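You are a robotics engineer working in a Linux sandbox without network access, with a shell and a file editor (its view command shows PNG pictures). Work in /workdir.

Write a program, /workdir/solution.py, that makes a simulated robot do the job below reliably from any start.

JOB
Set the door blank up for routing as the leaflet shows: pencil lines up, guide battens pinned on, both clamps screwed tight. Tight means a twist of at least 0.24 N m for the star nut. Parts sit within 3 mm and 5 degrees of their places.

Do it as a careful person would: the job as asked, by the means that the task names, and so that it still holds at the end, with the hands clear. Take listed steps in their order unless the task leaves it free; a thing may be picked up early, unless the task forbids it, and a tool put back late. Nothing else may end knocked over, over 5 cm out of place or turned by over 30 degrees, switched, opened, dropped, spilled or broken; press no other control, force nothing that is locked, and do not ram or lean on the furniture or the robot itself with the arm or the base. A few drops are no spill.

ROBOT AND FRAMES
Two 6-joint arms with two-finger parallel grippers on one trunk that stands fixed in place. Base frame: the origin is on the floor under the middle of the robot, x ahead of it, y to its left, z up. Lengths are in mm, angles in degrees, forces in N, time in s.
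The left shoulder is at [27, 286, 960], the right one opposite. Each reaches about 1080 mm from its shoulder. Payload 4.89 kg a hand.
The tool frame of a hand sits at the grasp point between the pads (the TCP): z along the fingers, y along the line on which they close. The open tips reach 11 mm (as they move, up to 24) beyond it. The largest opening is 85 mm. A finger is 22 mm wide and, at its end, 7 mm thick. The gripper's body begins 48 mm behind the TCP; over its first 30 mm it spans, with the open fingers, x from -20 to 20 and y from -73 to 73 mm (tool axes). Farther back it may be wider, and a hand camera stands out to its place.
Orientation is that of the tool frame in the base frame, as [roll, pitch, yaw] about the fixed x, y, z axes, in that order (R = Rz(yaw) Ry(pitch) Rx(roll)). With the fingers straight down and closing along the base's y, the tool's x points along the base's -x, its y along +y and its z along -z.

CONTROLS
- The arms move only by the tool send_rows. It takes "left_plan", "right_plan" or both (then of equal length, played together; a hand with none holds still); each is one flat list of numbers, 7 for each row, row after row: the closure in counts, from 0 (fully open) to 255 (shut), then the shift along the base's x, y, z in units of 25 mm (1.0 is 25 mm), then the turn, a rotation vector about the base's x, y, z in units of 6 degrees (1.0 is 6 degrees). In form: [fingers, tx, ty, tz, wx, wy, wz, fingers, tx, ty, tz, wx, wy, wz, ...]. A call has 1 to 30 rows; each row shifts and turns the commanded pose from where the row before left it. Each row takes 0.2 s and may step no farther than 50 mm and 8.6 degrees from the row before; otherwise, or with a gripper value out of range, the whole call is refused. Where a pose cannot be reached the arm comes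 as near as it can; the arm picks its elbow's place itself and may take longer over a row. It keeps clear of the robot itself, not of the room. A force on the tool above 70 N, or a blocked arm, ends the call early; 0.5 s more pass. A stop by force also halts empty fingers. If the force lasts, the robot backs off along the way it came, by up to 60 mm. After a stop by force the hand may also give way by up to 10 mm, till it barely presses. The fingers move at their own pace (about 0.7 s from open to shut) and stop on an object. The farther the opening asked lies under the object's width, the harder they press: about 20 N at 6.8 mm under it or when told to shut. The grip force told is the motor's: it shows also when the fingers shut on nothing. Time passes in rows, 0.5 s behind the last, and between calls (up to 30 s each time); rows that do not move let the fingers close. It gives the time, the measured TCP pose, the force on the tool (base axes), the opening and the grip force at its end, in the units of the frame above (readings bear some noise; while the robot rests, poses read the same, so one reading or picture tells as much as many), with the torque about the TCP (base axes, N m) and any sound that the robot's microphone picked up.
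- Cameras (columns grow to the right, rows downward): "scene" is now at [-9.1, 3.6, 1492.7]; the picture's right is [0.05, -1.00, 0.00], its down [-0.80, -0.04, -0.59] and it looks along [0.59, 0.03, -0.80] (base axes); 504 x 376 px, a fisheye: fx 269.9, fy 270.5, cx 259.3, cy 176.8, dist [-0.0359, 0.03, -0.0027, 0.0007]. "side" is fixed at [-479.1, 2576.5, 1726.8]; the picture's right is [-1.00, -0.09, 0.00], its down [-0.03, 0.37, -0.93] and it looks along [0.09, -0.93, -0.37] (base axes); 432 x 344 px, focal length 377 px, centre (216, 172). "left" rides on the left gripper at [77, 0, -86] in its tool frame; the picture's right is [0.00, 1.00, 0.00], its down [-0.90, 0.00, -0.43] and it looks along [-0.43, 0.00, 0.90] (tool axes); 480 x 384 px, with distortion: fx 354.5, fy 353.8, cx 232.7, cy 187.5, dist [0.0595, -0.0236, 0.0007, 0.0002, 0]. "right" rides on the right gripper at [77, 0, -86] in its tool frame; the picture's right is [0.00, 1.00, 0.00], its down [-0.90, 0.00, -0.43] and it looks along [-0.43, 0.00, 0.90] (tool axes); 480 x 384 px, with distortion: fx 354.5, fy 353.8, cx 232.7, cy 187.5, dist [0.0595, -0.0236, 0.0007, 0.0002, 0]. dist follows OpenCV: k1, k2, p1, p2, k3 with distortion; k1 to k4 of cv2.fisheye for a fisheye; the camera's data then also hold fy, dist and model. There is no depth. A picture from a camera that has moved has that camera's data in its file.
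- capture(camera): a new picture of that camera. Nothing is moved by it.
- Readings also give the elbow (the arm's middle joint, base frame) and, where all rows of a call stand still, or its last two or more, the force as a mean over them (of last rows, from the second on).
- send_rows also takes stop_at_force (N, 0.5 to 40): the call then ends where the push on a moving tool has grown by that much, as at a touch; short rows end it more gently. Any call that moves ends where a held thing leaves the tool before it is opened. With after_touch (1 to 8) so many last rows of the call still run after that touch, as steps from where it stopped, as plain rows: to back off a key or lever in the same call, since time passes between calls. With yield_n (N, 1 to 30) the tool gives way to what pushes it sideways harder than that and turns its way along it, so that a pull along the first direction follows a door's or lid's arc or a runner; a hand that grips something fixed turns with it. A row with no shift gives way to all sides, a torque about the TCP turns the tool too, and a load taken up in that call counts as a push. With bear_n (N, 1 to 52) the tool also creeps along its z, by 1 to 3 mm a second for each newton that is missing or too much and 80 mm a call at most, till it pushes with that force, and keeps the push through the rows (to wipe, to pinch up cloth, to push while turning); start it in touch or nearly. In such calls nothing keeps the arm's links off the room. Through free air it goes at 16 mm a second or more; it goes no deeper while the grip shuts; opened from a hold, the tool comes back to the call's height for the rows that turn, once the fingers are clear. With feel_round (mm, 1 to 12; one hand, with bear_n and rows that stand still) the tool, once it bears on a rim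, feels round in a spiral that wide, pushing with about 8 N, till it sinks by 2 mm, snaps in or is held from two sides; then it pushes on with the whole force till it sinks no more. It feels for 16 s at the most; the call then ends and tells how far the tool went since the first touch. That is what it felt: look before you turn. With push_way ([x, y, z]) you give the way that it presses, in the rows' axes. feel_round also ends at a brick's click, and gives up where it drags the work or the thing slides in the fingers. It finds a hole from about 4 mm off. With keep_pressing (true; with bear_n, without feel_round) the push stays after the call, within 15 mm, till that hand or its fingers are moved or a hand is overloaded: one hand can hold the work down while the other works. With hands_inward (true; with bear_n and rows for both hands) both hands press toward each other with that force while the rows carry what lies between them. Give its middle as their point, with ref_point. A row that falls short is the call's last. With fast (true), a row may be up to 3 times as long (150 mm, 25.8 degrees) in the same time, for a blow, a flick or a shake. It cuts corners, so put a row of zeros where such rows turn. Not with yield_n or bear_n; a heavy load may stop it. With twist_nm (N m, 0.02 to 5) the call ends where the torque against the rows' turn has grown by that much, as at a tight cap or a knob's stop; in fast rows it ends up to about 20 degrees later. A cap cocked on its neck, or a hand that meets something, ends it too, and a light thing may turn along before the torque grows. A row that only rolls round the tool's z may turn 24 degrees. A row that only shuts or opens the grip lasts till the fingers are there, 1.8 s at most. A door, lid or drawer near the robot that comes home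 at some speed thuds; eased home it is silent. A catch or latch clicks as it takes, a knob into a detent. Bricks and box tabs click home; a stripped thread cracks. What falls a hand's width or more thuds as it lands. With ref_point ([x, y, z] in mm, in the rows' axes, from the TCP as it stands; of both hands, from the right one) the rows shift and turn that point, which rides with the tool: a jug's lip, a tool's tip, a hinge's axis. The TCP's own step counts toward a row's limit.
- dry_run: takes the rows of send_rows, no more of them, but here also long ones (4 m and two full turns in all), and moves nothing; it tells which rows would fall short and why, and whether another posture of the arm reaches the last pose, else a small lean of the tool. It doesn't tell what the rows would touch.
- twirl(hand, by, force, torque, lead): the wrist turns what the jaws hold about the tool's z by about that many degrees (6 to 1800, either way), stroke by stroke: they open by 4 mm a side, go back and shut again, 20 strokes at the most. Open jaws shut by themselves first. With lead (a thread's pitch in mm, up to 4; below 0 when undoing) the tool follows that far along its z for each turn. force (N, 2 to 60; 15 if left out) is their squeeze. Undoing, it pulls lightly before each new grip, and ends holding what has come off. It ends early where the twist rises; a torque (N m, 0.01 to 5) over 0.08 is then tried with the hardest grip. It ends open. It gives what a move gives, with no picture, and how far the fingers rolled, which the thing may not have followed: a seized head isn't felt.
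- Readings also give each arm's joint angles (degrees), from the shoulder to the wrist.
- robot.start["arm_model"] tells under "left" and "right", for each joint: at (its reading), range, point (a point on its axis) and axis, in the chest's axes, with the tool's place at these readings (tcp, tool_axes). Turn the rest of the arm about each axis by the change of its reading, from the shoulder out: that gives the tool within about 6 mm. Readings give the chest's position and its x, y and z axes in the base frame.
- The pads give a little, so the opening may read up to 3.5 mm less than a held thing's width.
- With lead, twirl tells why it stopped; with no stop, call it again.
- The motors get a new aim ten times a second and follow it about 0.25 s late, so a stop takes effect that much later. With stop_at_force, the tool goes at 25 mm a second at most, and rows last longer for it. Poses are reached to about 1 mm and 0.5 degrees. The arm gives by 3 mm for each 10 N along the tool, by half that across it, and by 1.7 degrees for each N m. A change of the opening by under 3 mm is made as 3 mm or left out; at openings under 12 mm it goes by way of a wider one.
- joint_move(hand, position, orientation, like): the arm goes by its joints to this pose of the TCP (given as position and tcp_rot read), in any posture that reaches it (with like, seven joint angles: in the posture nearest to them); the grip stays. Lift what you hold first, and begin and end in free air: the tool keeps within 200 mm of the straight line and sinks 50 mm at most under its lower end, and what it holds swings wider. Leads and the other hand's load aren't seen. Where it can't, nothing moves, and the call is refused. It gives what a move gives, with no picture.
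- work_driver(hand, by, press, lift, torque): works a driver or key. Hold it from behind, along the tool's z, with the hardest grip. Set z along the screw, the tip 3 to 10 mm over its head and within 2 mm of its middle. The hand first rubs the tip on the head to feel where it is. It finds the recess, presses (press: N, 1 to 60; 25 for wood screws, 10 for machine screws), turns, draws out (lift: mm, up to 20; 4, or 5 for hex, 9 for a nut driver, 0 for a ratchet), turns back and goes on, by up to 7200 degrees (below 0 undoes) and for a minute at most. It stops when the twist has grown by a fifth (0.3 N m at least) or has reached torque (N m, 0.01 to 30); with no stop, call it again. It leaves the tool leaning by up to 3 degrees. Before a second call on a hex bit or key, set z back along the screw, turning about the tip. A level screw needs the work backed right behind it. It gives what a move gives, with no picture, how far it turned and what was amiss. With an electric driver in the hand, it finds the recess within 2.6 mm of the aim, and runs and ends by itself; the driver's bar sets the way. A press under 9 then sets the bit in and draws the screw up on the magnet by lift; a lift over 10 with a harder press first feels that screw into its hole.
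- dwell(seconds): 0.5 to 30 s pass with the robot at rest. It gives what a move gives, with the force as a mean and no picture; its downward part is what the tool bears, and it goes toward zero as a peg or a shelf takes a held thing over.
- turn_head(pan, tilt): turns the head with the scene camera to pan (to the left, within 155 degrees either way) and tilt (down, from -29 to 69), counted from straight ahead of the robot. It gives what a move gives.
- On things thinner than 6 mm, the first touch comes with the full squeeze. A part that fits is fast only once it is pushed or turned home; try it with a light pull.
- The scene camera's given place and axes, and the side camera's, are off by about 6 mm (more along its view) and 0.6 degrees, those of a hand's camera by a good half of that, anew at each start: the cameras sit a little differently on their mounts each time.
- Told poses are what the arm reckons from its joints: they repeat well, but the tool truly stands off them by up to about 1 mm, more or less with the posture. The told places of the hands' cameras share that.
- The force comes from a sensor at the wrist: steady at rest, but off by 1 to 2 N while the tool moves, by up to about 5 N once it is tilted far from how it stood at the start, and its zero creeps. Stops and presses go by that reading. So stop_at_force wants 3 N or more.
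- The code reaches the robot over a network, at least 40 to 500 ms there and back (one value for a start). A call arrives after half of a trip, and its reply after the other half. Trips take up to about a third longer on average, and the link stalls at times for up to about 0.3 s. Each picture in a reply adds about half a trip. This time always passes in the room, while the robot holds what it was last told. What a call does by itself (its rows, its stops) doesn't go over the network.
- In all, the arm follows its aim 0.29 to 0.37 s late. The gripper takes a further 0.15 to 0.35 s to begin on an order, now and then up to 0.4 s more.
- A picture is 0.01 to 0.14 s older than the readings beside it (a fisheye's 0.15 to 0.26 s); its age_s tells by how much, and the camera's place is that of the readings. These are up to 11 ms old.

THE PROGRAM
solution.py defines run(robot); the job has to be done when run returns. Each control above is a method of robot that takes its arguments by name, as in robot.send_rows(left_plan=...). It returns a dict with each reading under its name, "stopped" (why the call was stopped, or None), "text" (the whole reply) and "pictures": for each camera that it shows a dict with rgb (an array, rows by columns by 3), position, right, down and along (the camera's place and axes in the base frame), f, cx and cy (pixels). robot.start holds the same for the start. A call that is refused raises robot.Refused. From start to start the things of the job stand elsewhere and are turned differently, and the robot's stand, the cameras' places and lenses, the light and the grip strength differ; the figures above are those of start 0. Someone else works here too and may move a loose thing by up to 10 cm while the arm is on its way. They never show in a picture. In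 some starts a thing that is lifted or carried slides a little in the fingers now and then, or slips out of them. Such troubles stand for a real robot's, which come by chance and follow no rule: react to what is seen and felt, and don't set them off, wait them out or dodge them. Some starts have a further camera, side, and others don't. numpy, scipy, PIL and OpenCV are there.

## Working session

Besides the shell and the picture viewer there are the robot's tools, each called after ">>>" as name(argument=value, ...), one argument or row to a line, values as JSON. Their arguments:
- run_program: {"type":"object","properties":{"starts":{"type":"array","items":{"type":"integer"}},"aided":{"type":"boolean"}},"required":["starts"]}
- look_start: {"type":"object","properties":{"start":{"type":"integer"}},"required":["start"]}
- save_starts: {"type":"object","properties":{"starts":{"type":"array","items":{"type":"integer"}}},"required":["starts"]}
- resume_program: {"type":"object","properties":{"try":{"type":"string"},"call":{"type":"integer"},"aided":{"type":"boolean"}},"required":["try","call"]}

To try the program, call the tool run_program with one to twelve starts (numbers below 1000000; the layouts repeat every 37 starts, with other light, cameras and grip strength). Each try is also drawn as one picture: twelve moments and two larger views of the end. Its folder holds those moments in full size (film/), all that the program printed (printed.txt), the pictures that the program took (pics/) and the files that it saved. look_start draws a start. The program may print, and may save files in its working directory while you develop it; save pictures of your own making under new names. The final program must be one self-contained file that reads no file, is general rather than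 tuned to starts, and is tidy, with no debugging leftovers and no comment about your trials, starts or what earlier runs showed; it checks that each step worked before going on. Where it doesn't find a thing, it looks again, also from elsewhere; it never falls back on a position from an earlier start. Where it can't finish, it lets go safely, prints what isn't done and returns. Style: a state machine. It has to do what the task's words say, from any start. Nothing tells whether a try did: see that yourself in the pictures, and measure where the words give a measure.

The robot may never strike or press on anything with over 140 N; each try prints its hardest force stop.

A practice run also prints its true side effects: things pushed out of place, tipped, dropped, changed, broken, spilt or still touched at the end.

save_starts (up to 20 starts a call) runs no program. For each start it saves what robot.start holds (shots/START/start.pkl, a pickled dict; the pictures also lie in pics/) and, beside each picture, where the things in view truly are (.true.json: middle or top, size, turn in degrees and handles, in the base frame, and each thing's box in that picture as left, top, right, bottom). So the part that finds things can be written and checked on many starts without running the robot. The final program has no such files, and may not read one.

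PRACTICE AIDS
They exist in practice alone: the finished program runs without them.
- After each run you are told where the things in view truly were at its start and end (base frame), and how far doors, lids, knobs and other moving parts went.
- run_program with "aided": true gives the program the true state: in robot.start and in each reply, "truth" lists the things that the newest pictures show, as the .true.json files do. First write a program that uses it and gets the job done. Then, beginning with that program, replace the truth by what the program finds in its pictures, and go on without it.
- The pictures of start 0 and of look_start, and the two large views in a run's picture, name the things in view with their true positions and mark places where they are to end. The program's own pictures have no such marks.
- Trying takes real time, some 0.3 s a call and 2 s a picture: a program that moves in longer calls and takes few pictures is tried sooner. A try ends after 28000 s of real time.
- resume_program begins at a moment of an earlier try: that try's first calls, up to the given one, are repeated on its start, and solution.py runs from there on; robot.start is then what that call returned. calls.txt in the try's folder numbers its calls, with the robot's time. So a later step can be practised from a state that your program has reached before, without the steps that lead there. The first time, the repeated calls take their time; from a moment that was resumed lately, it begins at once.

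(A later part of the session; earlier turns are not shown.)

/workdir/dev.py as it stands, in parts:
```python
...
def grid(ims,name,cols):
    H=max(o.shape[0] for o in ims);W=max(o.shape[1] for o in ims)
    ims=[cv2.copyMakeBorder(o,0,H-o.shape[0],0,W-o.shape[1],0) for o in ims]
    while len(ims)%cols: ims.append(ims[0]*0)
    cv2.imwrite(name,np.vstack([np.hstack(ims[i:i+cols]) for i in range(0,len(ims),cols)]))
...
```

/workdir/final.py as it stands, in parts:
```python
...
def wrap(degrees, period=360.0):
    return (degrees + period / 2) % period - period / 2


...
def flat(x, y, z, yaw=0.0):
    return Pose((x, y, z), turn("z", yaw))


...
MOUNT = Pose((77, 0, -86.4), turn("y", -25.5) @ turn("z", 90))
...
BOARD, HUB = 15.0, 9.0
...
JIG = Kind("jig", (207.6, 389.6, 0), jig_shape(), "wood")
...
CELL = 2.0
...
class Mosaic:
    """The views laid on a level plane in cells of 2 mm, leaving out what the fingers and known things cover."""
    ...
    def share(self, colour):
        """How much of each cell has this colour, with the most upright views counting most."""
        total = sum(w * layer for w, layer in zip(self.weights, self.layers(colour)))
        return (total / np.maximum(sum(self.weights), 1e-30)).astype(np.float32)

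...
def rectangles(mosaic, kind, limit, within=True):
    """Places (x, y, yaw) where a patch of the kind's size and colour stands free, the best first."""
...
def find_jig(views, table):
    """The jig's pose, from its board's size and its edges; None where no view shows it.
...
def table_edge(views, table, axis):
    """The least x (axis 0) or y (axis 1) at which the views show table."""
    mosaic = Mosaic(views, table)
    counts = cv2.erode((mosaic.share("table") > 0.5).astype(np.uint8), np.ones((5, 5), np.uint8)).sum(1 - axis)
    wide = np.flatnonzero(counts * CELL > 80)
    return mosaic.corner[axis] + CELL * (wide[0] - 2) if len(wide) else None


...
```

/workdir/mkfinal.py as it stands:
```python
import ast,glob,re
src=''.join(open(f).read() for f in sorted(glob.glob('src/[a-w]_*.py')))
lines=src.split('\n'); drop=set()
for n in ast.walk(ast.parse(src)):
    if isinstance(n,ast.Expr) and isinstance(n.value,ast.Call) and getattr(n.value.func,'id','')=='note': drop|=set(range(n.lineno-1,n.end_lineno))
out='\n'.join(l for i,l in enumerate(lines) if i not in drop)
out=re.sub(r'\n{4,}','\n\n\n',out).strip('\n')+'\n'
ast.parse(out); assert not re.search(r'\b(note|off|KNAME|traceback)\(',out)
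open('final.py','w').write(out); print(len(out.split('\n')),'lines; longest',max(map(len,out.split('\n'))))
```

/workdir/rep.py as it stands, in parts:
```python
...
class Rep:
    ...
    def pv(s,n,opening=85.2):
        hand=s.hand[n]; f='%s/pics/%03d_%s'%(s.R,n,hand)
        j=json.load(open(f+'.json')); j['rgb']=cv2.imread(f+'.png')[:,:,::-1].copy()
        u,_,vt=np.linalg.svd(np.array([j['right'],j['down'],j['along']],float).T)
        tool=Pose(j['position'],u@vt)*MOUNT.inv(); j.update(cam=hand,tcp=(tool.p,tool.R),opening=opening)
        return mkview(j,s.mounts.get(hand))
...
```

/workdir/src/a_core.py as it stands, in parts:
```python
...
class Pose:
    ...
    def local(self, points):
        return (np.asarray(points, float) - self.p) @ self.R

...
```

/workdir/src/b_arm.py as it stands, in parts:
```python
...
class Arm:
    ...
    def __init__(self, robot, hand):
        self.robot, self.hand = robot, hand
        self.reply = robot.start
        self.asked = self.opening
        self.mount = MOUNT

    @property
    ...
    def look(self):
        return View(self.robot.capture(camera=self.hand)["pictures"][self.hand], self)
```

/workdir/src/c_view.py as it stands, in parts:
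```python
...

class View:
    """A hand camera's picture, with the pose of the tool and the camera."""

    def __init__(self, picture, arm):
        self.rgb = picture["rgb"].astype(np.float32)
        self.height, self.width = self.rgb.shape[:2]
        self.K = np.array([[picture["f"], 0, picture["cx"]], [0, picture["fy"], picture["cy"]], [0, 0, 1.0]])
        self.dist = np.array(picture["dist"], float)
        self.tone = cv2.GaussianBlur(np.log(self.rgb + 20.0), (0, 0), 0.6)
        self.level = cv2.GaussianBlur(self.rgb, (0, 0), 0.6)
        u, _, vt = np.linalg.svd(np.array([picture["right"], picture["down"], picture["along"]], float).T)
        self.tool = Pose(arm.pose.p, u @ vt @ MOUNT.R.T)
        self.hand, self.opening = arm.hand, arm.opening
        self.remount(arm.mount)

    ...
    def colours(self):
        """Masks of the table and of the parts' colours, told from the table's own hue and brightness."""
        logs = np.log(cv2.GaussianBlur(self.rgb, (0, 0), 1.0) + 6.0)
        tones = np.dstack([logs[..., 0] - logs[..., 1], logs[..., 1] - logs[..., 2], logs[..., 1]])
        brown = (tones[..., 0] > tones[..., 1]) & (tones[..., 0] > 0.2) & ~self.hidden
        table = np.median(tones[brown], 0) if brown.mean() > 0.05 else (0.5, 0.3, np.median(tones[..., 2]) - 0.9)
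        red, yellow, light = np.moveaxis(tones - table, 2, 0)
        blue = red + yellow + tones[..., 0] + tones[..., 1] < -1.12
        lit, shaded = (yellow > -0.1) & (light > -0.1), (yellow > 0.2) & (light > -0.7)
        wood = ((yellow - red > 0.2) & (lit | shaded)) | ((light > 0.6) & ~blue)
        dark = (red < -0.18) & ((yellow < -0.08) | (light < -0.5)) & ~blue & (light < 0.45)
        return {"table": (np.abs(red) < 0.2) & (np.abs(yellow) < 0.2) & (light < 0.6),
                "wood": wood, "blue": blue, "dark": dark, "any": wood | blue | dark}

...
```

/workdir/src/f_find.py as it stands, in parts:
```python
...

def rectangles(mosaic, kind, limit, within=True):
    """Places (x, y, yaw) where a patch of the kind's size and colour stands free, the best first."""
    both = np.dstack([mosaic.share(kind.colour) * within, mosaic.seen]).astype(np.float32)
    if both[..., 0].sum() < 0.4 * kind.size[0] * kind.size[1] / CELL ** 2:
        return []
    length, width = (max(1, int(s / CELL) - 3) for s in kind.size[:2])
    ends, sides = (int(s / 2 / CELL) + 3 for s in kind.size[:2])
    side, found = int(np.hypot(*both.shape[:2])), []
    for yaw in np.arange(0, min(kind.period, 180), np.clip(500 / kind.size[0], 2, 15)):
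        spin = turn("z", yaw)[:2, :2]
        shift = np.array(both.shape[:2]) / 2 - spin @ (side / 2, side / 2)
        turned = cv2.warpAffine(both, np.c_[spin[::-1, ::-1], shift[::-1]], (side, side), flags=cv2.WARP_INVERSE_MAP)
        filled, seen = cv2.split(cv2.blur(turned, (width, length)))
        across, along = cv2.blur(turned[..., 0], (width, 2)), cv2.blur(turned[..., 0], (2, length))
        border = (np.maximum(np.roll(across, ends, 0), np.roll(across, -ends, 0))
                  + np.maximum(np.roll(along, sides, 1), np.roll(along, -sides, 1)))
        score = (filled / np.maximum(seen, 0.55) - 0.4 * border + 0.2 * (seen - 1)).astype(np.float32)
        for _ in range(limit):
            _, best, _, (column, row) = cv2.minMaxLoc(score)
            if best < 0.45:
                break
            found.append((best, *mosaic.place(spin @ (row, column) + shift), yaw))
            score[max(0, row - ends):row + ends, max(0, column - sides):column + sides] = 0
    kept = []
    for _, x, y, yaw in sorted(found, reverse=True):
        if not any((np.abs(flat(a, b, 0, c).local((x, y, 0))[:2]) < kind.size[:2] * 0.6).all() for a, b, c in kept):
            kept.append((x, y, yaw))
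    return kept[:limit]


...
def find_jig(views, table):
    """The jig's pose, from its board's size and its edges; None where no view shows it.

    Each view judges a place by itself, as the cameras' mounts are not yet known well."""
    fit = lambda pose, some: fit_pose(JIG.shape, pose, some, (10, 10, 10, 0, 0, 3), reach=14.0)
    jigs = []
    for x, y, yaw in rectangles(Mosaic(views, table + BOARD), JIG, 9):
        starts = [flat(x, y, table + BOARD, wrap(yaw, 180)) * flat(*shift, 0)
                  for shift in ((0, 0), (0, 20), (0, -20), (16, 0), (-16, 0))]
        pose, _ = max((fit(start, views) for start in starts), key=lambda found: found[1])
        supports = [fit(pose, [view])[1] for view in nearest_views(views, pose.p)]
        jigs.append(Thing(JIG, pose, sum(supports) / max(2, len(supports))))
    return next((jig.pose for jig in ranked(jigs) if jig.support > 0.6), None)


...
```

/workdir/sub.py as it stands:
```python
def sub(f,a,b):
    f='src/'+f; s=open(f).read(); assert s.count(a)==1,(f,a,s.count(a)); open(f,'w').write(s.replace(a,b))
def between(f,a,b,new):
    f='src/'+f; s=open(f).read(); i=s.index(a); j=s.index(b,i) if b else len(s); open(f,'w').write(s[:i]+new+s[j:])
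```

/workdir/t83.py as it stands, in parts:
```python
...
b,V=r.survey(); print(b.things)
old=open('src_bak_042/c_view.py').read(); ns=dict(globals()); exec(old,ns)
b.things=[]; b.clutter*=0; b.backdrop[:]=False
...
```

```bash
cd /workdir && sed -n 1,7p dev.py && cat t82.py && cat > e1.py <<'EOF'
from sub import sub,between
sub('b_arm.py','''        self.mount = MOUNT
''','''        self.mount, self.table_hue = MOUNT, None
''')
sub('b_arm.py','''        return View(self.robot.capture(camera=self.hand)["pictures"][self.hand], self)
''','''        """A new view; the first one, which is a wide one, tells how this camera renders the table's colour."""
        picture = self.robot.capture(camera=self.hand)["pictures"][self.hand]
        self.table_hue = self.table_hue or usual_brown(picture["rgb"])
        return View(picture, self)
''')
sub('c_view.py','''class View:
''','''def tones_of(rgb):
    """For each pixel how red, how yellow and how light it is."""
    logs = np.log(cv2.GaussianBlur(rgb.astype(np.float32), (0, 0), 1.0) + 6.0)
    return np.dstack([logs[..., 0] - logs[..., 1], logs[..., 1] - logs[..., 2], logs[..., 1]])


def usual_brown(rgb):
    """How red and how yellow most of the brown in a picture is."""
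    hues = tones_of(rgb)[..., :2]
    return tuple(np.median(hues[(hues[..., 0] > 0.2) & (hues[..., 0] > hues[..., 1] - 0.2)], 0))


class View:
''')
sub('c_view.py','''        self.hand, self.opening = arm.hand, arm.opening
''','''        self.hand, self.opening, self.table_hue = arm.hand, arm.opening, arm.table_hue
''')
sub('c_view.py','''        logs = np.log(cv2.GaussianBlur(self.rgb, (0, 0), 1.0) + 6.0)
        tones = np.dstack([logs[..., 0] - logs[..., 1], logs[..., 1] - logs[..., 2], logs[..., 1]])
        brown = (tones[..., 0] > tones[..., 1]) & (tones[..., 0] > 0.2) & ~self.hidden
        table = np.median(tones[brown], 0) if brown.mean() > 0.05 else (0.5, 0.3, np.median(tones[..., 2]) - 0.9)
''','''        tones, hue = tones_of(self.rgb), self.table_hue
        brown = (tones[..., 0] - hue[0] > tones[..., 1] - hue[1] - 0.1) & (tones[..., 0] > 0.2) & ~self.hidden
        table = np.median(tones[brown], 0) if brown.mean() > 0.05 else (*hue, np.median(tones[..., 2]) - 0.9)
''')
EOF
python3 e1.py && grep -n "colours\[\|\.share(\|\.layers(\|colour_share" src/*.py | grep -v y_resume | cut -c1-170
```

```text
import pickle,glob
for _f in sorted(glob.glob('src/[a-g]_*.py')): exec(compile(open(_f).read(),_f,'exec'))
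np.set_printoptions(precision=2,suppress=True,linewidth=170)
class FakeArm:
    def __init__(s,p,mount=None): s.pose=Pose(*p['tcp']); s.opening=p.get('opening',85.2); s.mount=mount or MOUNT; s.hand=p['cam']
def mkview(p,mount=None):
    v=View(p,FakeArm(p,mount or (Pose(*p['mount']) if 'mount' in p else None))); v.truth=p.get('truth'); return v
exec(open('rep.py').read())
import sys,time
for R in sorted(glob.glob('runs/042_*')+glob.glob('runs/038_*')+glob.glob('runs/035_*')+glob.glob('runs/033_*'),reverse=True)[int(sys.argv[1])::2]:
    t0=time.time(); r=Rep(R)
    try: b,V=r.survey(False)
    except Exception as e: print(R,'EXC',repr(e),flush=True); continue
    print(R[5:],'miss',[k.name for k in FLAT_KINDS+(PIN,) if b.missing(k)],'odd',[KNAME[t.kind] for t in b.things if t.kind is not t.kind.proper],'weak',[(t.kind.name,round(t.support,2)) for t in b.things if t.support<(0.75 if t.kind not in(PIN,NUT) else 0.5)],'clutter',int(((b.clutter>0)&~b.backdrop)[:, 200:1400].sum()/100),'%.0fs'%(time.time()-t0),flush=True)
src/f_find.py:34:        return [sample(v.colours[colour].astype(np.float32), pixels) for v, pixels in zip(self.views, self.pixels)]
src/f_find.py:38:        total = sum(w * layer for w, layer in zip(self.weights, self.layers(colour)))
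src/f_find.py:47:    both = np.dstack([mosaic.share(kind.colour) * within, mosaic.seen]).astype(np.float32)
src/f_find.py:118:        if (fit.support > (0.55 if fit.kind is kind else 0.7) and colour_share(fit, views, known)[0] > 0.3
src/f_find.py:173:    votes = sum(sample(v.colours["blue"].astype(np.float32), v.project(ray)) * v.shows(v.project(ray)) for v in views)
src/f_find.py:183:    count, labels = cv2.connectedComponents((view.colours["blue"] & ~view.hidden & ~view.silhouette(known, 2)).astype(np.uint8))
src/f_find.py:252:    counts = cv2.erode((mosaic.share("table") > 0.5).astype(np.uint8), np.ones((5, 5), np.uint8)).sum(1 - axis)
src/f_find.py:268:    bare = np.any([(layer < 0.5) & (w > 0) for layer, w in zip(mosaic.layers("any"), mosaic.weights)], 0)
src/f_find.py:293:def colour_share(thing, views, others):
src/f_find.py:303:        coloured |= shown & (sample(view.colours[thing.kind.colour].astype(np.float32), pixels) > 0.5)
src/f_find.py:353:            and colour_share(fit, views, others)[1] > (0.1 if fit.support > 0.88 else 0.6)
src/f_find.py:365:        seen, coloured = colour_share(thing, views, bench.without(thing).models())
src/f_find.py:468:    return [thing for thing in things if lies_still(thing, relief) and colour_share(thing, views, known)[1] > 0.6]
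src/h_job.py:489:                    and colour_share(thing, views, bench.without(thing).models())[0] > 0.6):
```

```bash
cd /workdir && python3 - <<'EOF'
s=open('dev.py').read().replace("s.hand=p['cam']","s.hand=p['cam']; s.table_hue=p.get('hue') or usual_brown(p['rgb'])",1); open('dev.py','w').write(s)
s=open('rep.py').read().replace("j.update(cam=hand,","first=next(k for k,h in s.F if h==hand); j['hue']=usual_brown(cv2.imread('%s/pics/%03d_%s.png'%(s.R,first,hand))[:,:,::-1]); j.update(cam=hand,",1); open('rep.py','w').write(s)
EOF
cat > t93.py <<'EOF'
exec(open('rep.py').read())
import sys,time
runs=sorted(sum([glob.glob('runs/%s_start2*'%k) for k in ('033','035','038','042','044')],[]))
for R in runs[int(sys.argv[1])::2]:
    r=Rep(R); N=[n for n,_ in r.F]; v0=r.pv(N[0]); views=[r.pv(n) for n in N[1:9]]
    rs=rectangles(Mosaic(views,740+BOARD),JIG,9)
    hit=[(i,round(x),round(y),round(wrap(yaw,180))) for i,(x,y,yaw) in enumerate(rs) if abs(x-840)<45 and -90<y<110]
    print(R[-3:],'hue %.2f %.2f  %.2f %.2f'%(*v0.table_hue,*views[-1].table_hue),'edge',table_edge([v0],740,1),table_edge(views,740,1),table_edge(views,740,0),hit,flush=True)
EOF
(python3 t93.py 0 > v/q0.txt & python3 t93.py 1 > v/q1.txt; wait); sort v/q0.txt v/q1.txt
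```

```text
200 hue 0.45 0.45  0.37 0.34 edge -652.0 -652.0 594.0 [(0, 841, -42, 0)]
201 hue 0.38 0.36  0.41 0.35 edge -650.0 -648.0 596.0 [(0, 840, -41, 0)]
202 hue 0.35 0.34  0.35 0.28 edge -646.0 -642.0 596.0 [(0, 840, -37, 0)]
203 hue 0.38 0.33  0.36 0.25 edge -648.0 -646.0 596.0 [(0, 841, -38, 0)]
204 hue 0.43 0.42  0.35 0.31 edge -650.0 -646.0 590.0 [(0, 835, -39, 0)]
205 hue 0.43 0.41  0.35 0.32 edge -592.0 -594.0 598.0 [(0, 842, 11, 0)]
206 hue 0.40 0.38  0.34 0.29 edge -646.0 -644.0 590.0 [(0, 838, -39, 0)]
207 hue 0.36 0.26  0.34 0.18 edge -644.0 -644.0 592.0 [(0, 840, -40, 0)]
208 hue 0.43 0.39  0.45 0.40 edge -644.0 -646.0 590.0 [(1, 837, -39, 0)]
209 hue 0.44 0.40  0.36 0.30 edge -646.0 -644.0 594.0 [(0, 841, -38, 0)]
210 hue 0.39 0.39  0.35 0.30 edge -642.0 -640.0 594.0 [(0, 837, -39, 0)]
211 hue 0.41 0.42  0.40 0.37 edge -644.0 -644.0 590.0 [(0, 843, -40, 2)]
212 hue 0.38 0.40  0.34 0.29 edge -644.0 -644.0 598.0 [(0, 841, -39, 0)]
213 hue 0.35 0.27  0.37 0.25 edge -642.0 -640.0 594.0 [(0, 838, -41, -2)]
214 hue 0.39 0.36  0.39 0.29 edge -646.0 -646.0 594.0 [(0, 840, -38, 0)]
215 hue 0.47 0.44  0.46 0.39 edge -648.0 -646.0 596.0 [(1, 841, -44, 0)]
216 hue 0.40 0.39  0.33 0.30 edge -652.0 -646.0 590.0 [(0, 837, -43, 0)]
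217 hue 0.43 0.41  0.38 0.34 edge -648.0 -648.0 590.0 [(0, 838, -39, 0)]
218 hue 0.47 0.46  0.36 0.31 edge -654.0 -652.0 594.0 [(0, 839, -43, 0)]
219 hue 0.41 0.45  0.37 0.30 edge -644.0 -642.0 592.0 [(0, 837, -41, 0)]
220 hue 0.41 0.40  0.34 0.33 edge -648.0 -646.0 594.0 [(0, 841, -37, 0)]
221 hue 0.40 0.42  0.36 0.36 edge -598.0 -598.0 590.0 [(3, 836, -13, 0)]
222 hue 0.42 0.42  0.42 0.38 edge -644.0 -644.0 594.0 [(0, 839, -38, 0)]
223 hue 0.38 0.28  0.36 0.22 edge -646.0 -644.0 594.0 [(0, 838, -37, 0)]
224 hue 0.42 0.40  0.37 0.34 edge -644.0 -644.0 590.0 [(0, 837, -38, 0)]
225 hue 0.39 0.39  0.42 0.36 edge -596.0 -596.0 596.0 [(0, 844, 11, 0)]
226 hue 0.40 0.36  0.40 0.36 edge -596.0 -592.0 594.0 [(0, 840, 13, 0)]
227 hue 0.40 0.38  0.34 0.29 edge -648.0 -648.0 594.0 [(0, 842, -42, 0)]
228 hue 0.40 0.40  0.40 0.33 edge -656.0 -652.0 588.0 [(0, 838, -44, 0)]
229 hue 0.39 0.35  0.41 0.32 edge -640.0 -638.0 596.0 [(0, 842, -40, 0)]
230 hue 0.41 0.40  0.42 0.35 edge -644.0 -642.0 596.0 [(0, 841, -36, 0)]
231 hue 0.46 0.40  0.40 0.32 edge -656.0 -652.0 598.0 [(0, 846, -42, 0)]
232 hue 0.37 0.34  0.36 0.28 edge -648.0 -646.0 592.0 [(0, 840, -38, 0)]
233 hue 0.42 0.42  0.39 0.36 edge -656.0 -652.0 594.0 [(0, 839, -43, 0)]
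234 hue 0.43 0.40  0.37 0.33 edge -644.0 -644.0 598.0 [(0, 841, -40, 0)]
235 hue 0.41 0.44  0.36 0.35 edge -544.0 -540.0 594.0 [(0, 839, 63, 0)]
236 hue 0.39 0.34  0.35 0.31 edge -642.0 -644.0 596.0 [(0, 841, -39, 0)]
237 hue 0.43 0.33  0.38 0.25 edge -648.0 -646.0 594.0 [(0, 839, -43, 0)]
238 hue 0.44 0.43  0.45 0.35 edge -638.0 -642.0 594.0 [(0, 839, -40, 0)]
239 hue 0.35 0.28  0.33 0.23 edge -646.0 -646.0 596.0 [(0, 841, -38, 2)]
240 hue 0.40 0.37  0.39 0.30 edge -650.0 -650.0 592.0 [(2, 841, -39, 0)]
241 hue 0.43 0.50  0.39 0.37 edge -640.0 -640.0 590.0 [(1, 840, -36, 0)]
242 hue 0.36 0.33  0.36 0.31 edge -594.0 -598.0 594.0 [(0, 840, 11, 0)]
243 hue 0.41 0.44  0.35 0.36 edge -644.0 -644.0 594.0 [(0, 842, -39, 0)]
244 hue 0.38 0.40  0.40 0.33 edge -644.0 -644.0 594.0 [(0, 841, -42, 0)]
245 hue 0.40 0.39  0.40 0.31 edge -646.0 -646.0 596.0 [(0, 841, -38, 0)]
246 hue 0.36 0.34  0.34 0.24 edge -646.0 -644.0 594.0 [(0, 842, -40, 0)]
247 hue 0.42 0.45  0.42 0.34 edge -654.0 -652.0 596.0 [(2, 843, -41, 2)]
248 hue 0.39 0.36  0.43 0.31 edge -650.0 -646.0 596.0 [(0, 842, -44, 0)]
249 hue 0.37 0.37  0.37 0.30 edge -650.0 -646.0 590.0 [(2, 838, -37, -2)]
250 hue 0.40 0.34  0.36 0.29 edge -650.0 -648.0 598.0 [(0, 843, -41, 0)]
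251 hue 0.45 0.55  0.45 0.45 edge -652.0 -652.0 594.0 [(0, 840, -43, 0)]
252 hue 0.38 0.43  0.42 0.37 edge -648.0 -648.0 594.0 [(1, 842, -43, 0)]
253 hue 0.37 0.33  0.38 0.31 edge -650.0 -646.0 594.0 [(0, 838, -38, 0)]
254 hue 0.38 0.37  0.44 0.34 edge -640.0 -642.0 592.0 [(0, 840, -39, 0)]
255 hue 0.40 0.39  0.39 0.37 edge -650.0 -648.0 594.0 [(0, 840, -43, 0)]
256 hue 0.42 0.42  0.40 0.30 edge -646.0 -648.0 590.0 [(0, 838, -39, 2)]
257 hue 0.42 0.32  0.42 0.31 edge -650.0 -648.0 588.0 [(0, 834, -45, -2)]
258 hue 0.44 0.40  0.39 0.32 edge -598.0 -598.0 594.0 []
259 hue 0.38 0.47  0.38 0.34 edge -650.0 -652.0 590.0 [(0, 838, -43, 0)]
```

```bash
cd /workdir && cat > t94.py <<'EOF'
exec(open('rep.py').read())
ims=[]
for R in ('runs/044_start258','runs/035_start221','runs/044_start259','runs/044_start251'):
    r=Rep(R); N=[n for n,_ in r.F]; views=[r.pv(n) for n in N[1:9]]
    m=Mosaic(views,740+BOARD); rs=rectangles(m,JIG,9)
    print(R,[tuple(int(a) for a in x) for x in rs], find_jig(views,740), [h[0] for _,h in r.F[:30]])
    im=(np.dstack([m.share('wood')]*2+[m.share('table')*0.6+m.share('wood')*0.4])*255).astype(np.uint8).copy()
    for x,y,yaw in rs:
        c=flat(x,y,0,yaw)(np.array([(a*JIG.size[0]/2,b*JIG.size[1]/2,0) for a,b in ((1,1),(1,-1),(-1,-1),(-1,1))]))
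        cv2.polylines(im,[((c[:,:2]-m.corner)/CELL)[:,::-1].astype(np.int32)],True,(255,0,0),1)
    ims.append(cv2.resize(im[::-1,::-1],(800,385)))
grid(ims,'v/a.png',2); print(JIG.size,JIG.period)
EOF
python3 t94.py; grep -n "JIG" src/d_parts.py; grep -n "def jig_shape" -A22 src/d_parts.py
```

```text
runs/044_start258 [(1031, -699, 89), (793, -675, 89), (1227, -17, 86), (791, -54, 113), (1225, 111, 98), (803, 246, 98)] None ['r', 'r', 'r', 'r', 'r', 'l', 'l', 'l', 'l', 'r', 'r', 'r', 'r', 'l', 'l', 'l', 'l', 'l', 'l', 'l', 'r', 'r', 'r', 'r', 'r', 'r', 'r', 'r', 'r', 'r']
runs/035_start221 [(1029, -695, 89), (1228, -25, 91), (1219, 106, 98), (836, -13, 0), (773, -672, 108), (798, 243, 98)] (835.0, 7.4, 757.0; yaw -0.22, lean 0.00) ['r', 'r', 'r', 'r', 'r', 'l', 'l', 'l', 'l', 'r', 'r', 'r', 'r', 'l', 'l', 'l', 'l', 'l', 'l', 'l', 'r', 'r', 'r', 'r', 'r', 'r', 'r', 'r', 'r', 'r']
runs/044_start259 [(838, -43, 0), (1230, -149, 91), (810, 322, 86), (1213, -5, 101), (991, -705, 67), (1230, -276, 96)] (837.1, -43.3, 759.3; yaw 0.08, lean 0.00) ['r', 'r', 'r', 'r', 'r', 'l', 'l', 'l', 'l', 'r', 'r', 'r', 'r', 'l', 'l', 'l', 'l', 'r', 'r', 'r', 'r', 'l', 'l', 'l', 'l', 'r', 'r', 'r', 'r', 'l']
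runs/044_start251 [(840, -43, 0), (1003, -827, 4), (638, -812, 163), (1191, -120, 86), (802, -832, 178), (820, 270, 89), (1182, -272, 84), (1172, -787, 21)] (839.1, -43.2, 753.0; yaw -0.39, lean 0.00) ['r', 'r', 'r', 'r', 'r', 'l', 'l', 'l', 'l', 'l', 'l', 'l', 'r', 'r', 'r']
[207.6 389.6   0. ] 180
148:JIG = Kind("jig", (207.6, 389.6, 0), jig_shape(), "wood")
11:def jig_shape():
12-    shape = Shape()
13-    shape.solid((-103.8, 103.8), (-194.8, 194.8), (-BOARD, 0))
14-    shape.outline(rectangle(103.8, 194.8), 0, 5.0)
15-    for b in SIGNS:
16-        for a in SIGNS:
17-            stop = (85.8, 120.8), (63.1, 120.8), (63.1, 133.8), (98.8, 133.8), (98.8, 98.1), (85.8, 98.1)
18-            shape.prism([(a * x, b * y) for x, y in stop], 41.5, 2.0)
19-            shape.solid((a * 63.1, a * 98.8), (b * 120.8, b * 133.8), (0, 41.5))
20-            shape.solid((a * 85.8, a * 98.8), (b * 98.1, b * 133.8), (0, 41.5))
21-            shape.ring(a * 88.2, b * 180.1, 0, 3.5, 8)
22-            shape.rod(a * 57, b * 70, (0, 10), 4.0)
23-        shape.prism([(x, b * 175 + y) for x, y in rectangle(21.9, 10.8)], 45.8, 2.0)
24-        shape.solid((-21.9, 21.9), (b * 164.2, b * 185.8), (0, 45.8))
25-        shape.rod(0, b * 146, (0, 74), 3.95)
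26-        shape.flank(0, b * 146, (48, 70), (3.95, 3.95))
27-        shape.ring(0, b * 146, 73.8, 3.15)
28-    return shape
29-
30-
31-def finger_shape(opening):
32-    """The sharp edges of the pads, in the tool's frame."""
33-    shape, tip = Shape(), tip_reach(opening) - 1.7
```

View /workdir/v/a.png

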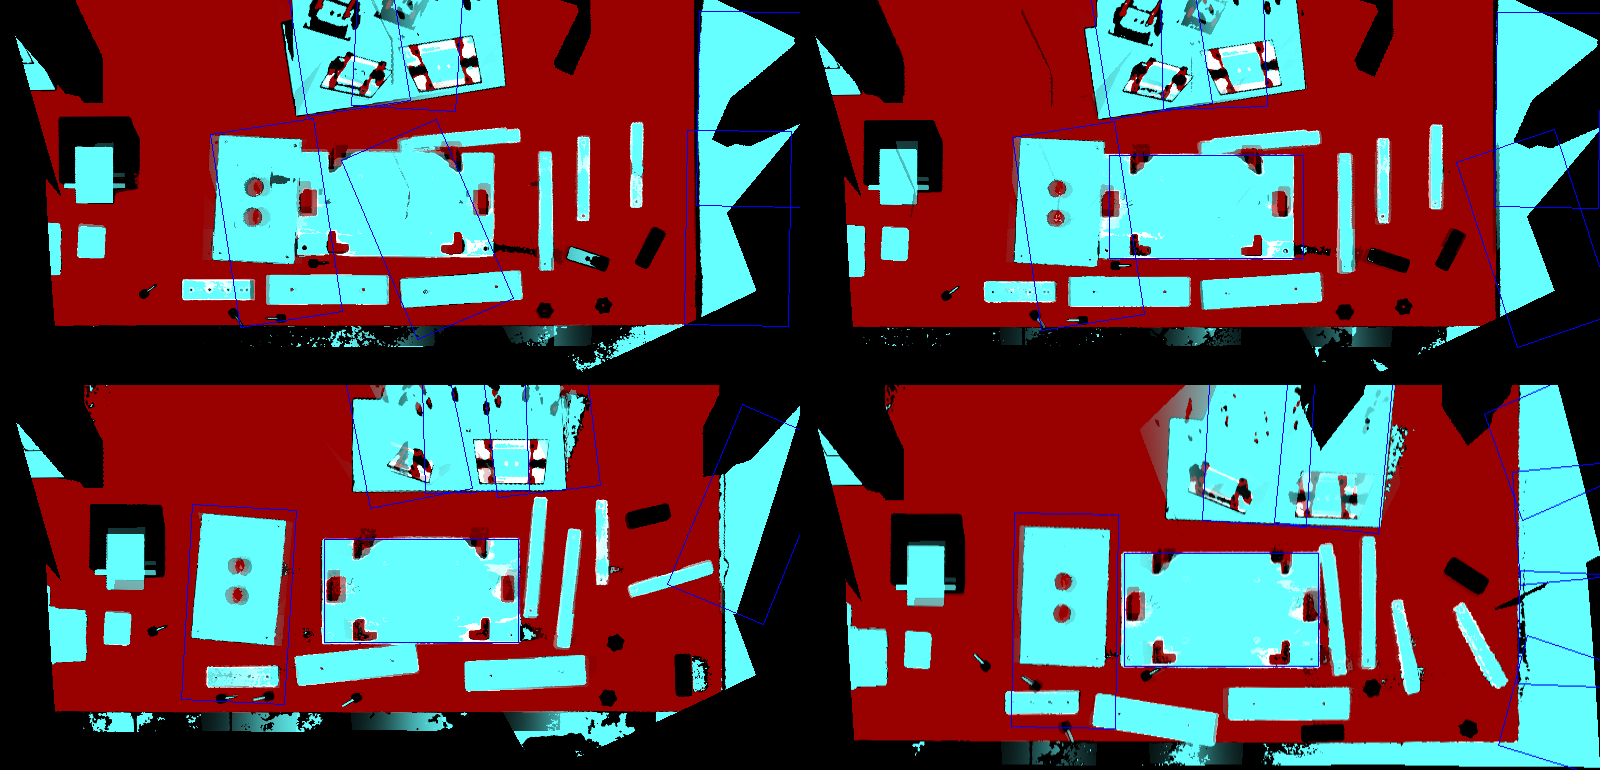

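```bash
cd /workdir && cat > e1.py <<'EOF'
from sub import sub,between
sub('f_find.py','''def rectangles(mosaic, kind, limit, within=True):
    """Places (x, y, yaw) where a patch of the kind's size and colour stands free, the best first."""
''','''def rectangles(mosaic, kind, limit, within=True, crossing=180):
    """Places (x, y, yaw) where a patch of the kind's size and colour stands free, the best first.

    Of overlapping places only the best is kept, unless they cross by at least so many degrees."""
''')
sub('f_find.py','''        if not any((np.abs(flat(a, b, 0, c).local((x, y, 0))[:2]) < kind.size[:2] * 0.6).all() for a, b, c in kept):
''','''        if not any((np.abs(flat(a, b, 0, c).local((x, y, 0))[:2]) < kind.size[:2] * 0.6).all()
                   and abs(wrap(yaw - c, 180)) < crossing for a, b, c in kept):
''')
sub('f_find.py','''rectangles(Mosaic(views, table + BOARD), JIG, 9):''','''rectangles(Mosaic(views, table + BOARD), JIG, 18, crossing=55):''')
EOF
python3 e1.py; grep -n "def wrap" -A3 src/a_core.py
cat > t93.py <<'EOF'
exec(open('rep.py').read())
import sys,time
runs=sorted(sum([glob.glob('runs/%s_start2*'%k) for k in ('033','035','038','042','044')],[]),reverse=True)
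for R in runs[int(sys.argv[1])::2]:
    r=Rep(R); N=[n for n,_ in r.F]; views=[r.pv(n) for n in N[1:9]]
    rs=rectangles(Mosaic(views,740+BOARD),JIG,18,crossing=55)
    hit=[(i,round(x),round(y),round(wrap(yaw,180))) for i,(x,y,yaw) in enumerate(rs) if abs(x-840)<45 and -90<y<110 and abs(wrap(yaw,180))<20]
    t0=time.time(); j=find_jig(views,740) if R[-3:] in ('258','221','259','251','249','247') else ''
    print(R[-3:],len(rs),hit,j,'%.0f'%(time.time()-t0),end='; ',flush=True)
EOF
(python3 t93.py 0 > v/q0.txt & python3 t93.py 1 > v/q1.txt; wait); cat v/q0.txt v/q1.txt
```

```text
42:def wrap(degrees, period=360.0):
43-    return (degrees + period / 2) % period - period / 2
44-
45-
259 8 [(0, 838, -43, 0)] (837.1, -43.3, 759.3; yaw 0.08, lean 0.00) 10; 257 7 [(0, 834, -45, -2)]  0; 255 5 [(0, 840, -43, 0)]  0; 253 5 [(0, 838, -38, 0)]  0; 251 13 [(0, 840, -43, 0)] (839.1, -43.2, 753.0; yaw -0.39, lean 0.00) 16; 249 7 [(2, 838, -37, -2)] (838.6, -40.1, 753.4; yaw -0.66, lean 0.00) 9; 247 5 [(2, 843, -41, 2)] (841.7, -38.5, 752.5; yaw 0.25, lean 0.00) 7; 245 5 [(0, 841, -38, 0)]  0; 243 7 [(0, 842, -39, 0)]  0; 241 11 [(1, 840, -36, 0)]  0; 239 7 [(0, 841, -38, 2)]  0; 237 7 [(0, 839, -43, 0)]  0; 235 14 [(0, 839, 63, 0)]  0; 233 6 [(0, 839, -43, 0)]  0; 231 7 [(0, 846, -42, 0)]  0; 229 6 [(0, 842, -40, 0)]  0; 227 6 [(0, 842, -42, 0)]  0; 225 10 [(0, 844, 11, 0)]  0; 223 6 [(0, 838, -37, 0)]  0; 221 9 [(4, 836, -13, 0)] (835.0, 7.4, 757.0; yaw -0.22, lean 0.00) 9; 219 6 [(0, 837, -41, 0)]  0; 217 5 [(0, 838, -39, 0)]  0; 215 7 [(1, 841, -44, 0)]  0; 213 6 [(0, 838, -41, -2)]  0; 211 7 [(0, 843, -40, 2)]  0; 209 8 [(0, 841, -38, 0)]  0; 207 5 [(0, 840, -40, 0)]  0; 205 9 [(0, 842, 11, 0)]  0; 203 7 [(0, 841, -38, 0)]  0; 201 6 [(0, 840, -41, 0)]  0; 258 9 [(6, 840, -12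, -2)] (840.1, 8.2, 756.1; yaw -0.30, lean 0.00) 10; 256 7 [(0, 838, -39, 2)]  0; 254 6 [(0, 840, -39, 0)]  0; 252 6 [(1, 842, -43, 0)]  0; 250 4 [(0, 843, -41, 0)]  0; 248 7 [(0, 842, -44, 0)]  0; 246 8 [(0, 842, -40, 0)]  0; 244 6 [(0, 841, -42, 0)]  0; 242 9 [(0, 840, 11, 0)]  0; 240 7 [(3, 841, -39, 0)]  0; 238 6 [(0, 839, -40, 0)]  0; 236 8 [(0, 841, -39, 0)]  0; 234 6 [(0, 841, -40, 0)]  0; 232 7 [(0, 840, -38, 0)]  0; 230 6 [(0, 841, -36, 0)]  0; 228 7 [(0, 838, -44, 0)]  0; 226 10 [(0, 840, 13, 0)]  0; 224 6 [(0, 837, -38, 0)]  0; 222 7 [(0, 839, -38, 0)]  0; 220 7 [(0, 841, -37, 0)]  0; 218 5 [(0, 839, -43, 0)]  0; 216 4 [(0, 837, -43, 0)]  0; 214 5 [(0, 840, -38, 0)]  0; 212 6 [(0, 841, -39, 0)]  0; 210 6 [(0, 837, -39, 0)]  0; 208 7 [(1, 837, -39, 0)]  0; 206 6 [(0, 838, -39, 0)]  0; 204 7 [(0, 835, -39, 0)]  0; 202 8 [(0, 840, -37, 0)]  0; 200 6 [(0, 841, -42, 0)]  0; 
```

```bash
cd /workdir && python3 mkfinal.py && cp final.py solution.py && cat > t95.py <<'EOF'
exec(open('rep.py').read())
def old(v):
    tones=tones_of(v.rgb)
    brown = (tones[..., 0] > tones[..., 1]) & (tones[..., 0] > 0.2) & ~v.hidden
    table = np.median(tones[brown], 0) if brown.mean() > 0.05 else (0.5, 0.3, np.median(tones[..., 2]) - 0.9)
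    red, yellow, light = np.moveaxis(tones - table, 2, 0)
    blue = red + yellow + tones[..., 0] + tones[..., 1] < -1.12
    lit, shaded = (yellow > -0.1) & (light > -0.1), (yellow > 0.2) & (light > -0.7)
    wood = ((yellow - red > 0.2) & (lit | shaded)) | ((light > 0.6) & ~blue)
    dark = (red < -0.18) & ((yellow < -0.08) | (light < -0.5)) & ~blue & (light < 0.45)
    return dict(wood=wood,blue=blue,dark=dark)
pic=lambda c:(np.dstack([c['blue'],c['wood'],c['dark']])*255).astype(np.uint8)
ims=[]
for R in ('runs/044_start252','runs/044_start257','runs/038_start235','runs/033_start207'):
    r=Rep(R); L=[]
    for n,_ in r.F[15::2]:
        v=r.pv(n); a,b=pic(old(v)),pic(v.colours)
        L.append((((a!=b).any(2)&~v.hidden).mean(),((a[...,0]!=b[...,0])&~v.hidden).mean(),n,v,a,b))
    print(R,np.percentile([l[0] for l in L],[50,90,100]),np.percentile([l[1] for l in L],[50,90,100]))
    S=sorted(L,key=lambda l:-l[0]); B=max(L,key=lambda l:l[1])
    for d,_,n,v,a,b in (S[0],S[4],B):
        ims.append(cv2.resize(np.hstack([v.rgb.astype(np.uint8)[...,::-1],a,b]),None,fx=0.4,fy=0.4,interpolation=cv2.INTER_AREA))
grid(ims,'v/a.png',3)
EOF
python3 t95.py
```

```text
2201 lines; longest 130
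runs/044_start252 [0.01 0.07 0.41] [0. 0. 0.]
runs/044_start257 [0.   0.   0.02] [0. 0. 0.]
runs/038_start235 [0.01 0.1  0.69] [0.   0.   0.02]
runs/033_start207 [0.   0.01 0.08] [0. 0. 0.]
```

View /workdir/v/a.png

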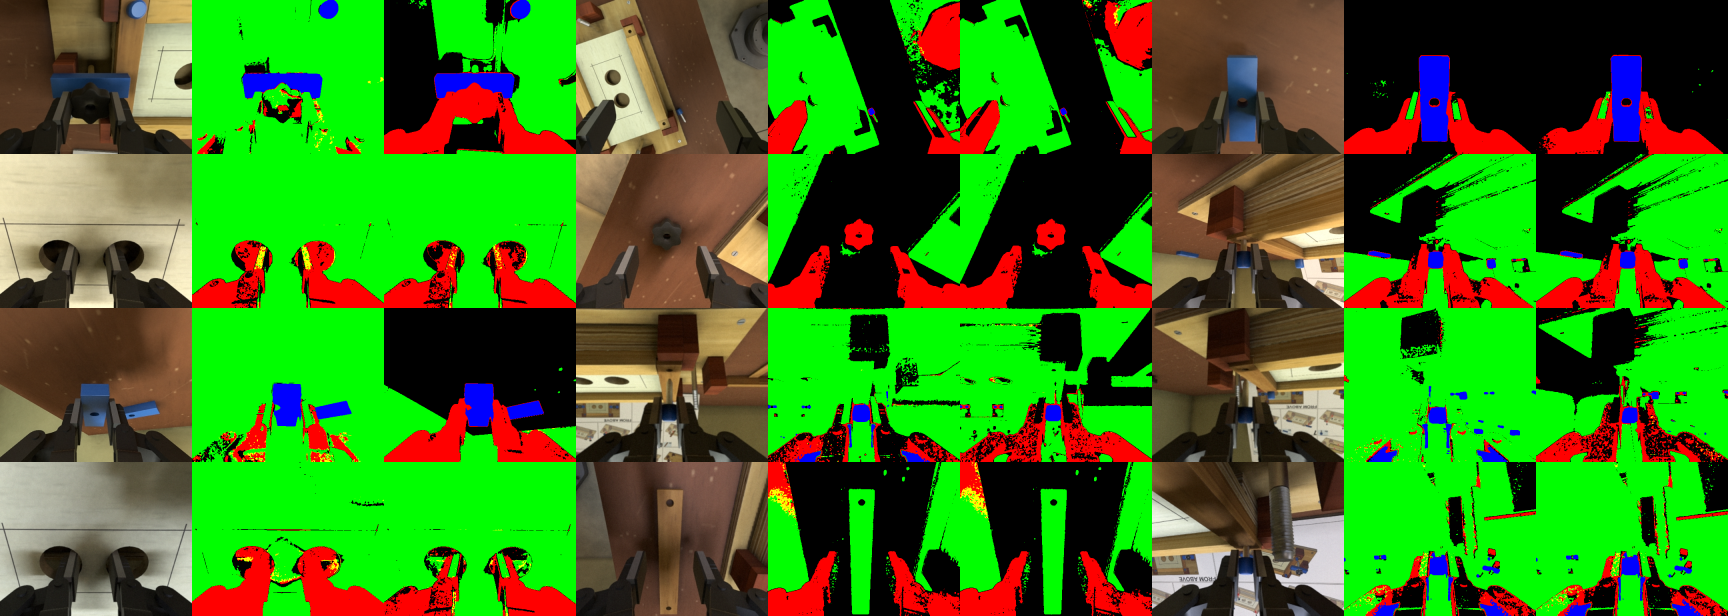

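```bash
cd /workdir && rm -rf src_bak_045 && cp -r src src_bak_045 && cp solution.py sol_045.py && sed -i "s#sorted(glob.glob('runs/042_\*')#sorted(glob.glob('runs/044_*')+glob.glob('runs/042_*')#; s#\[int(sys.argv\[1\])::2\]#[int(sys.argv[1])::1]#" t82.py && (nohup nice python3 t82.py 0 > v/r0.txt 2>&1 &)
```

```text
(no output)
```

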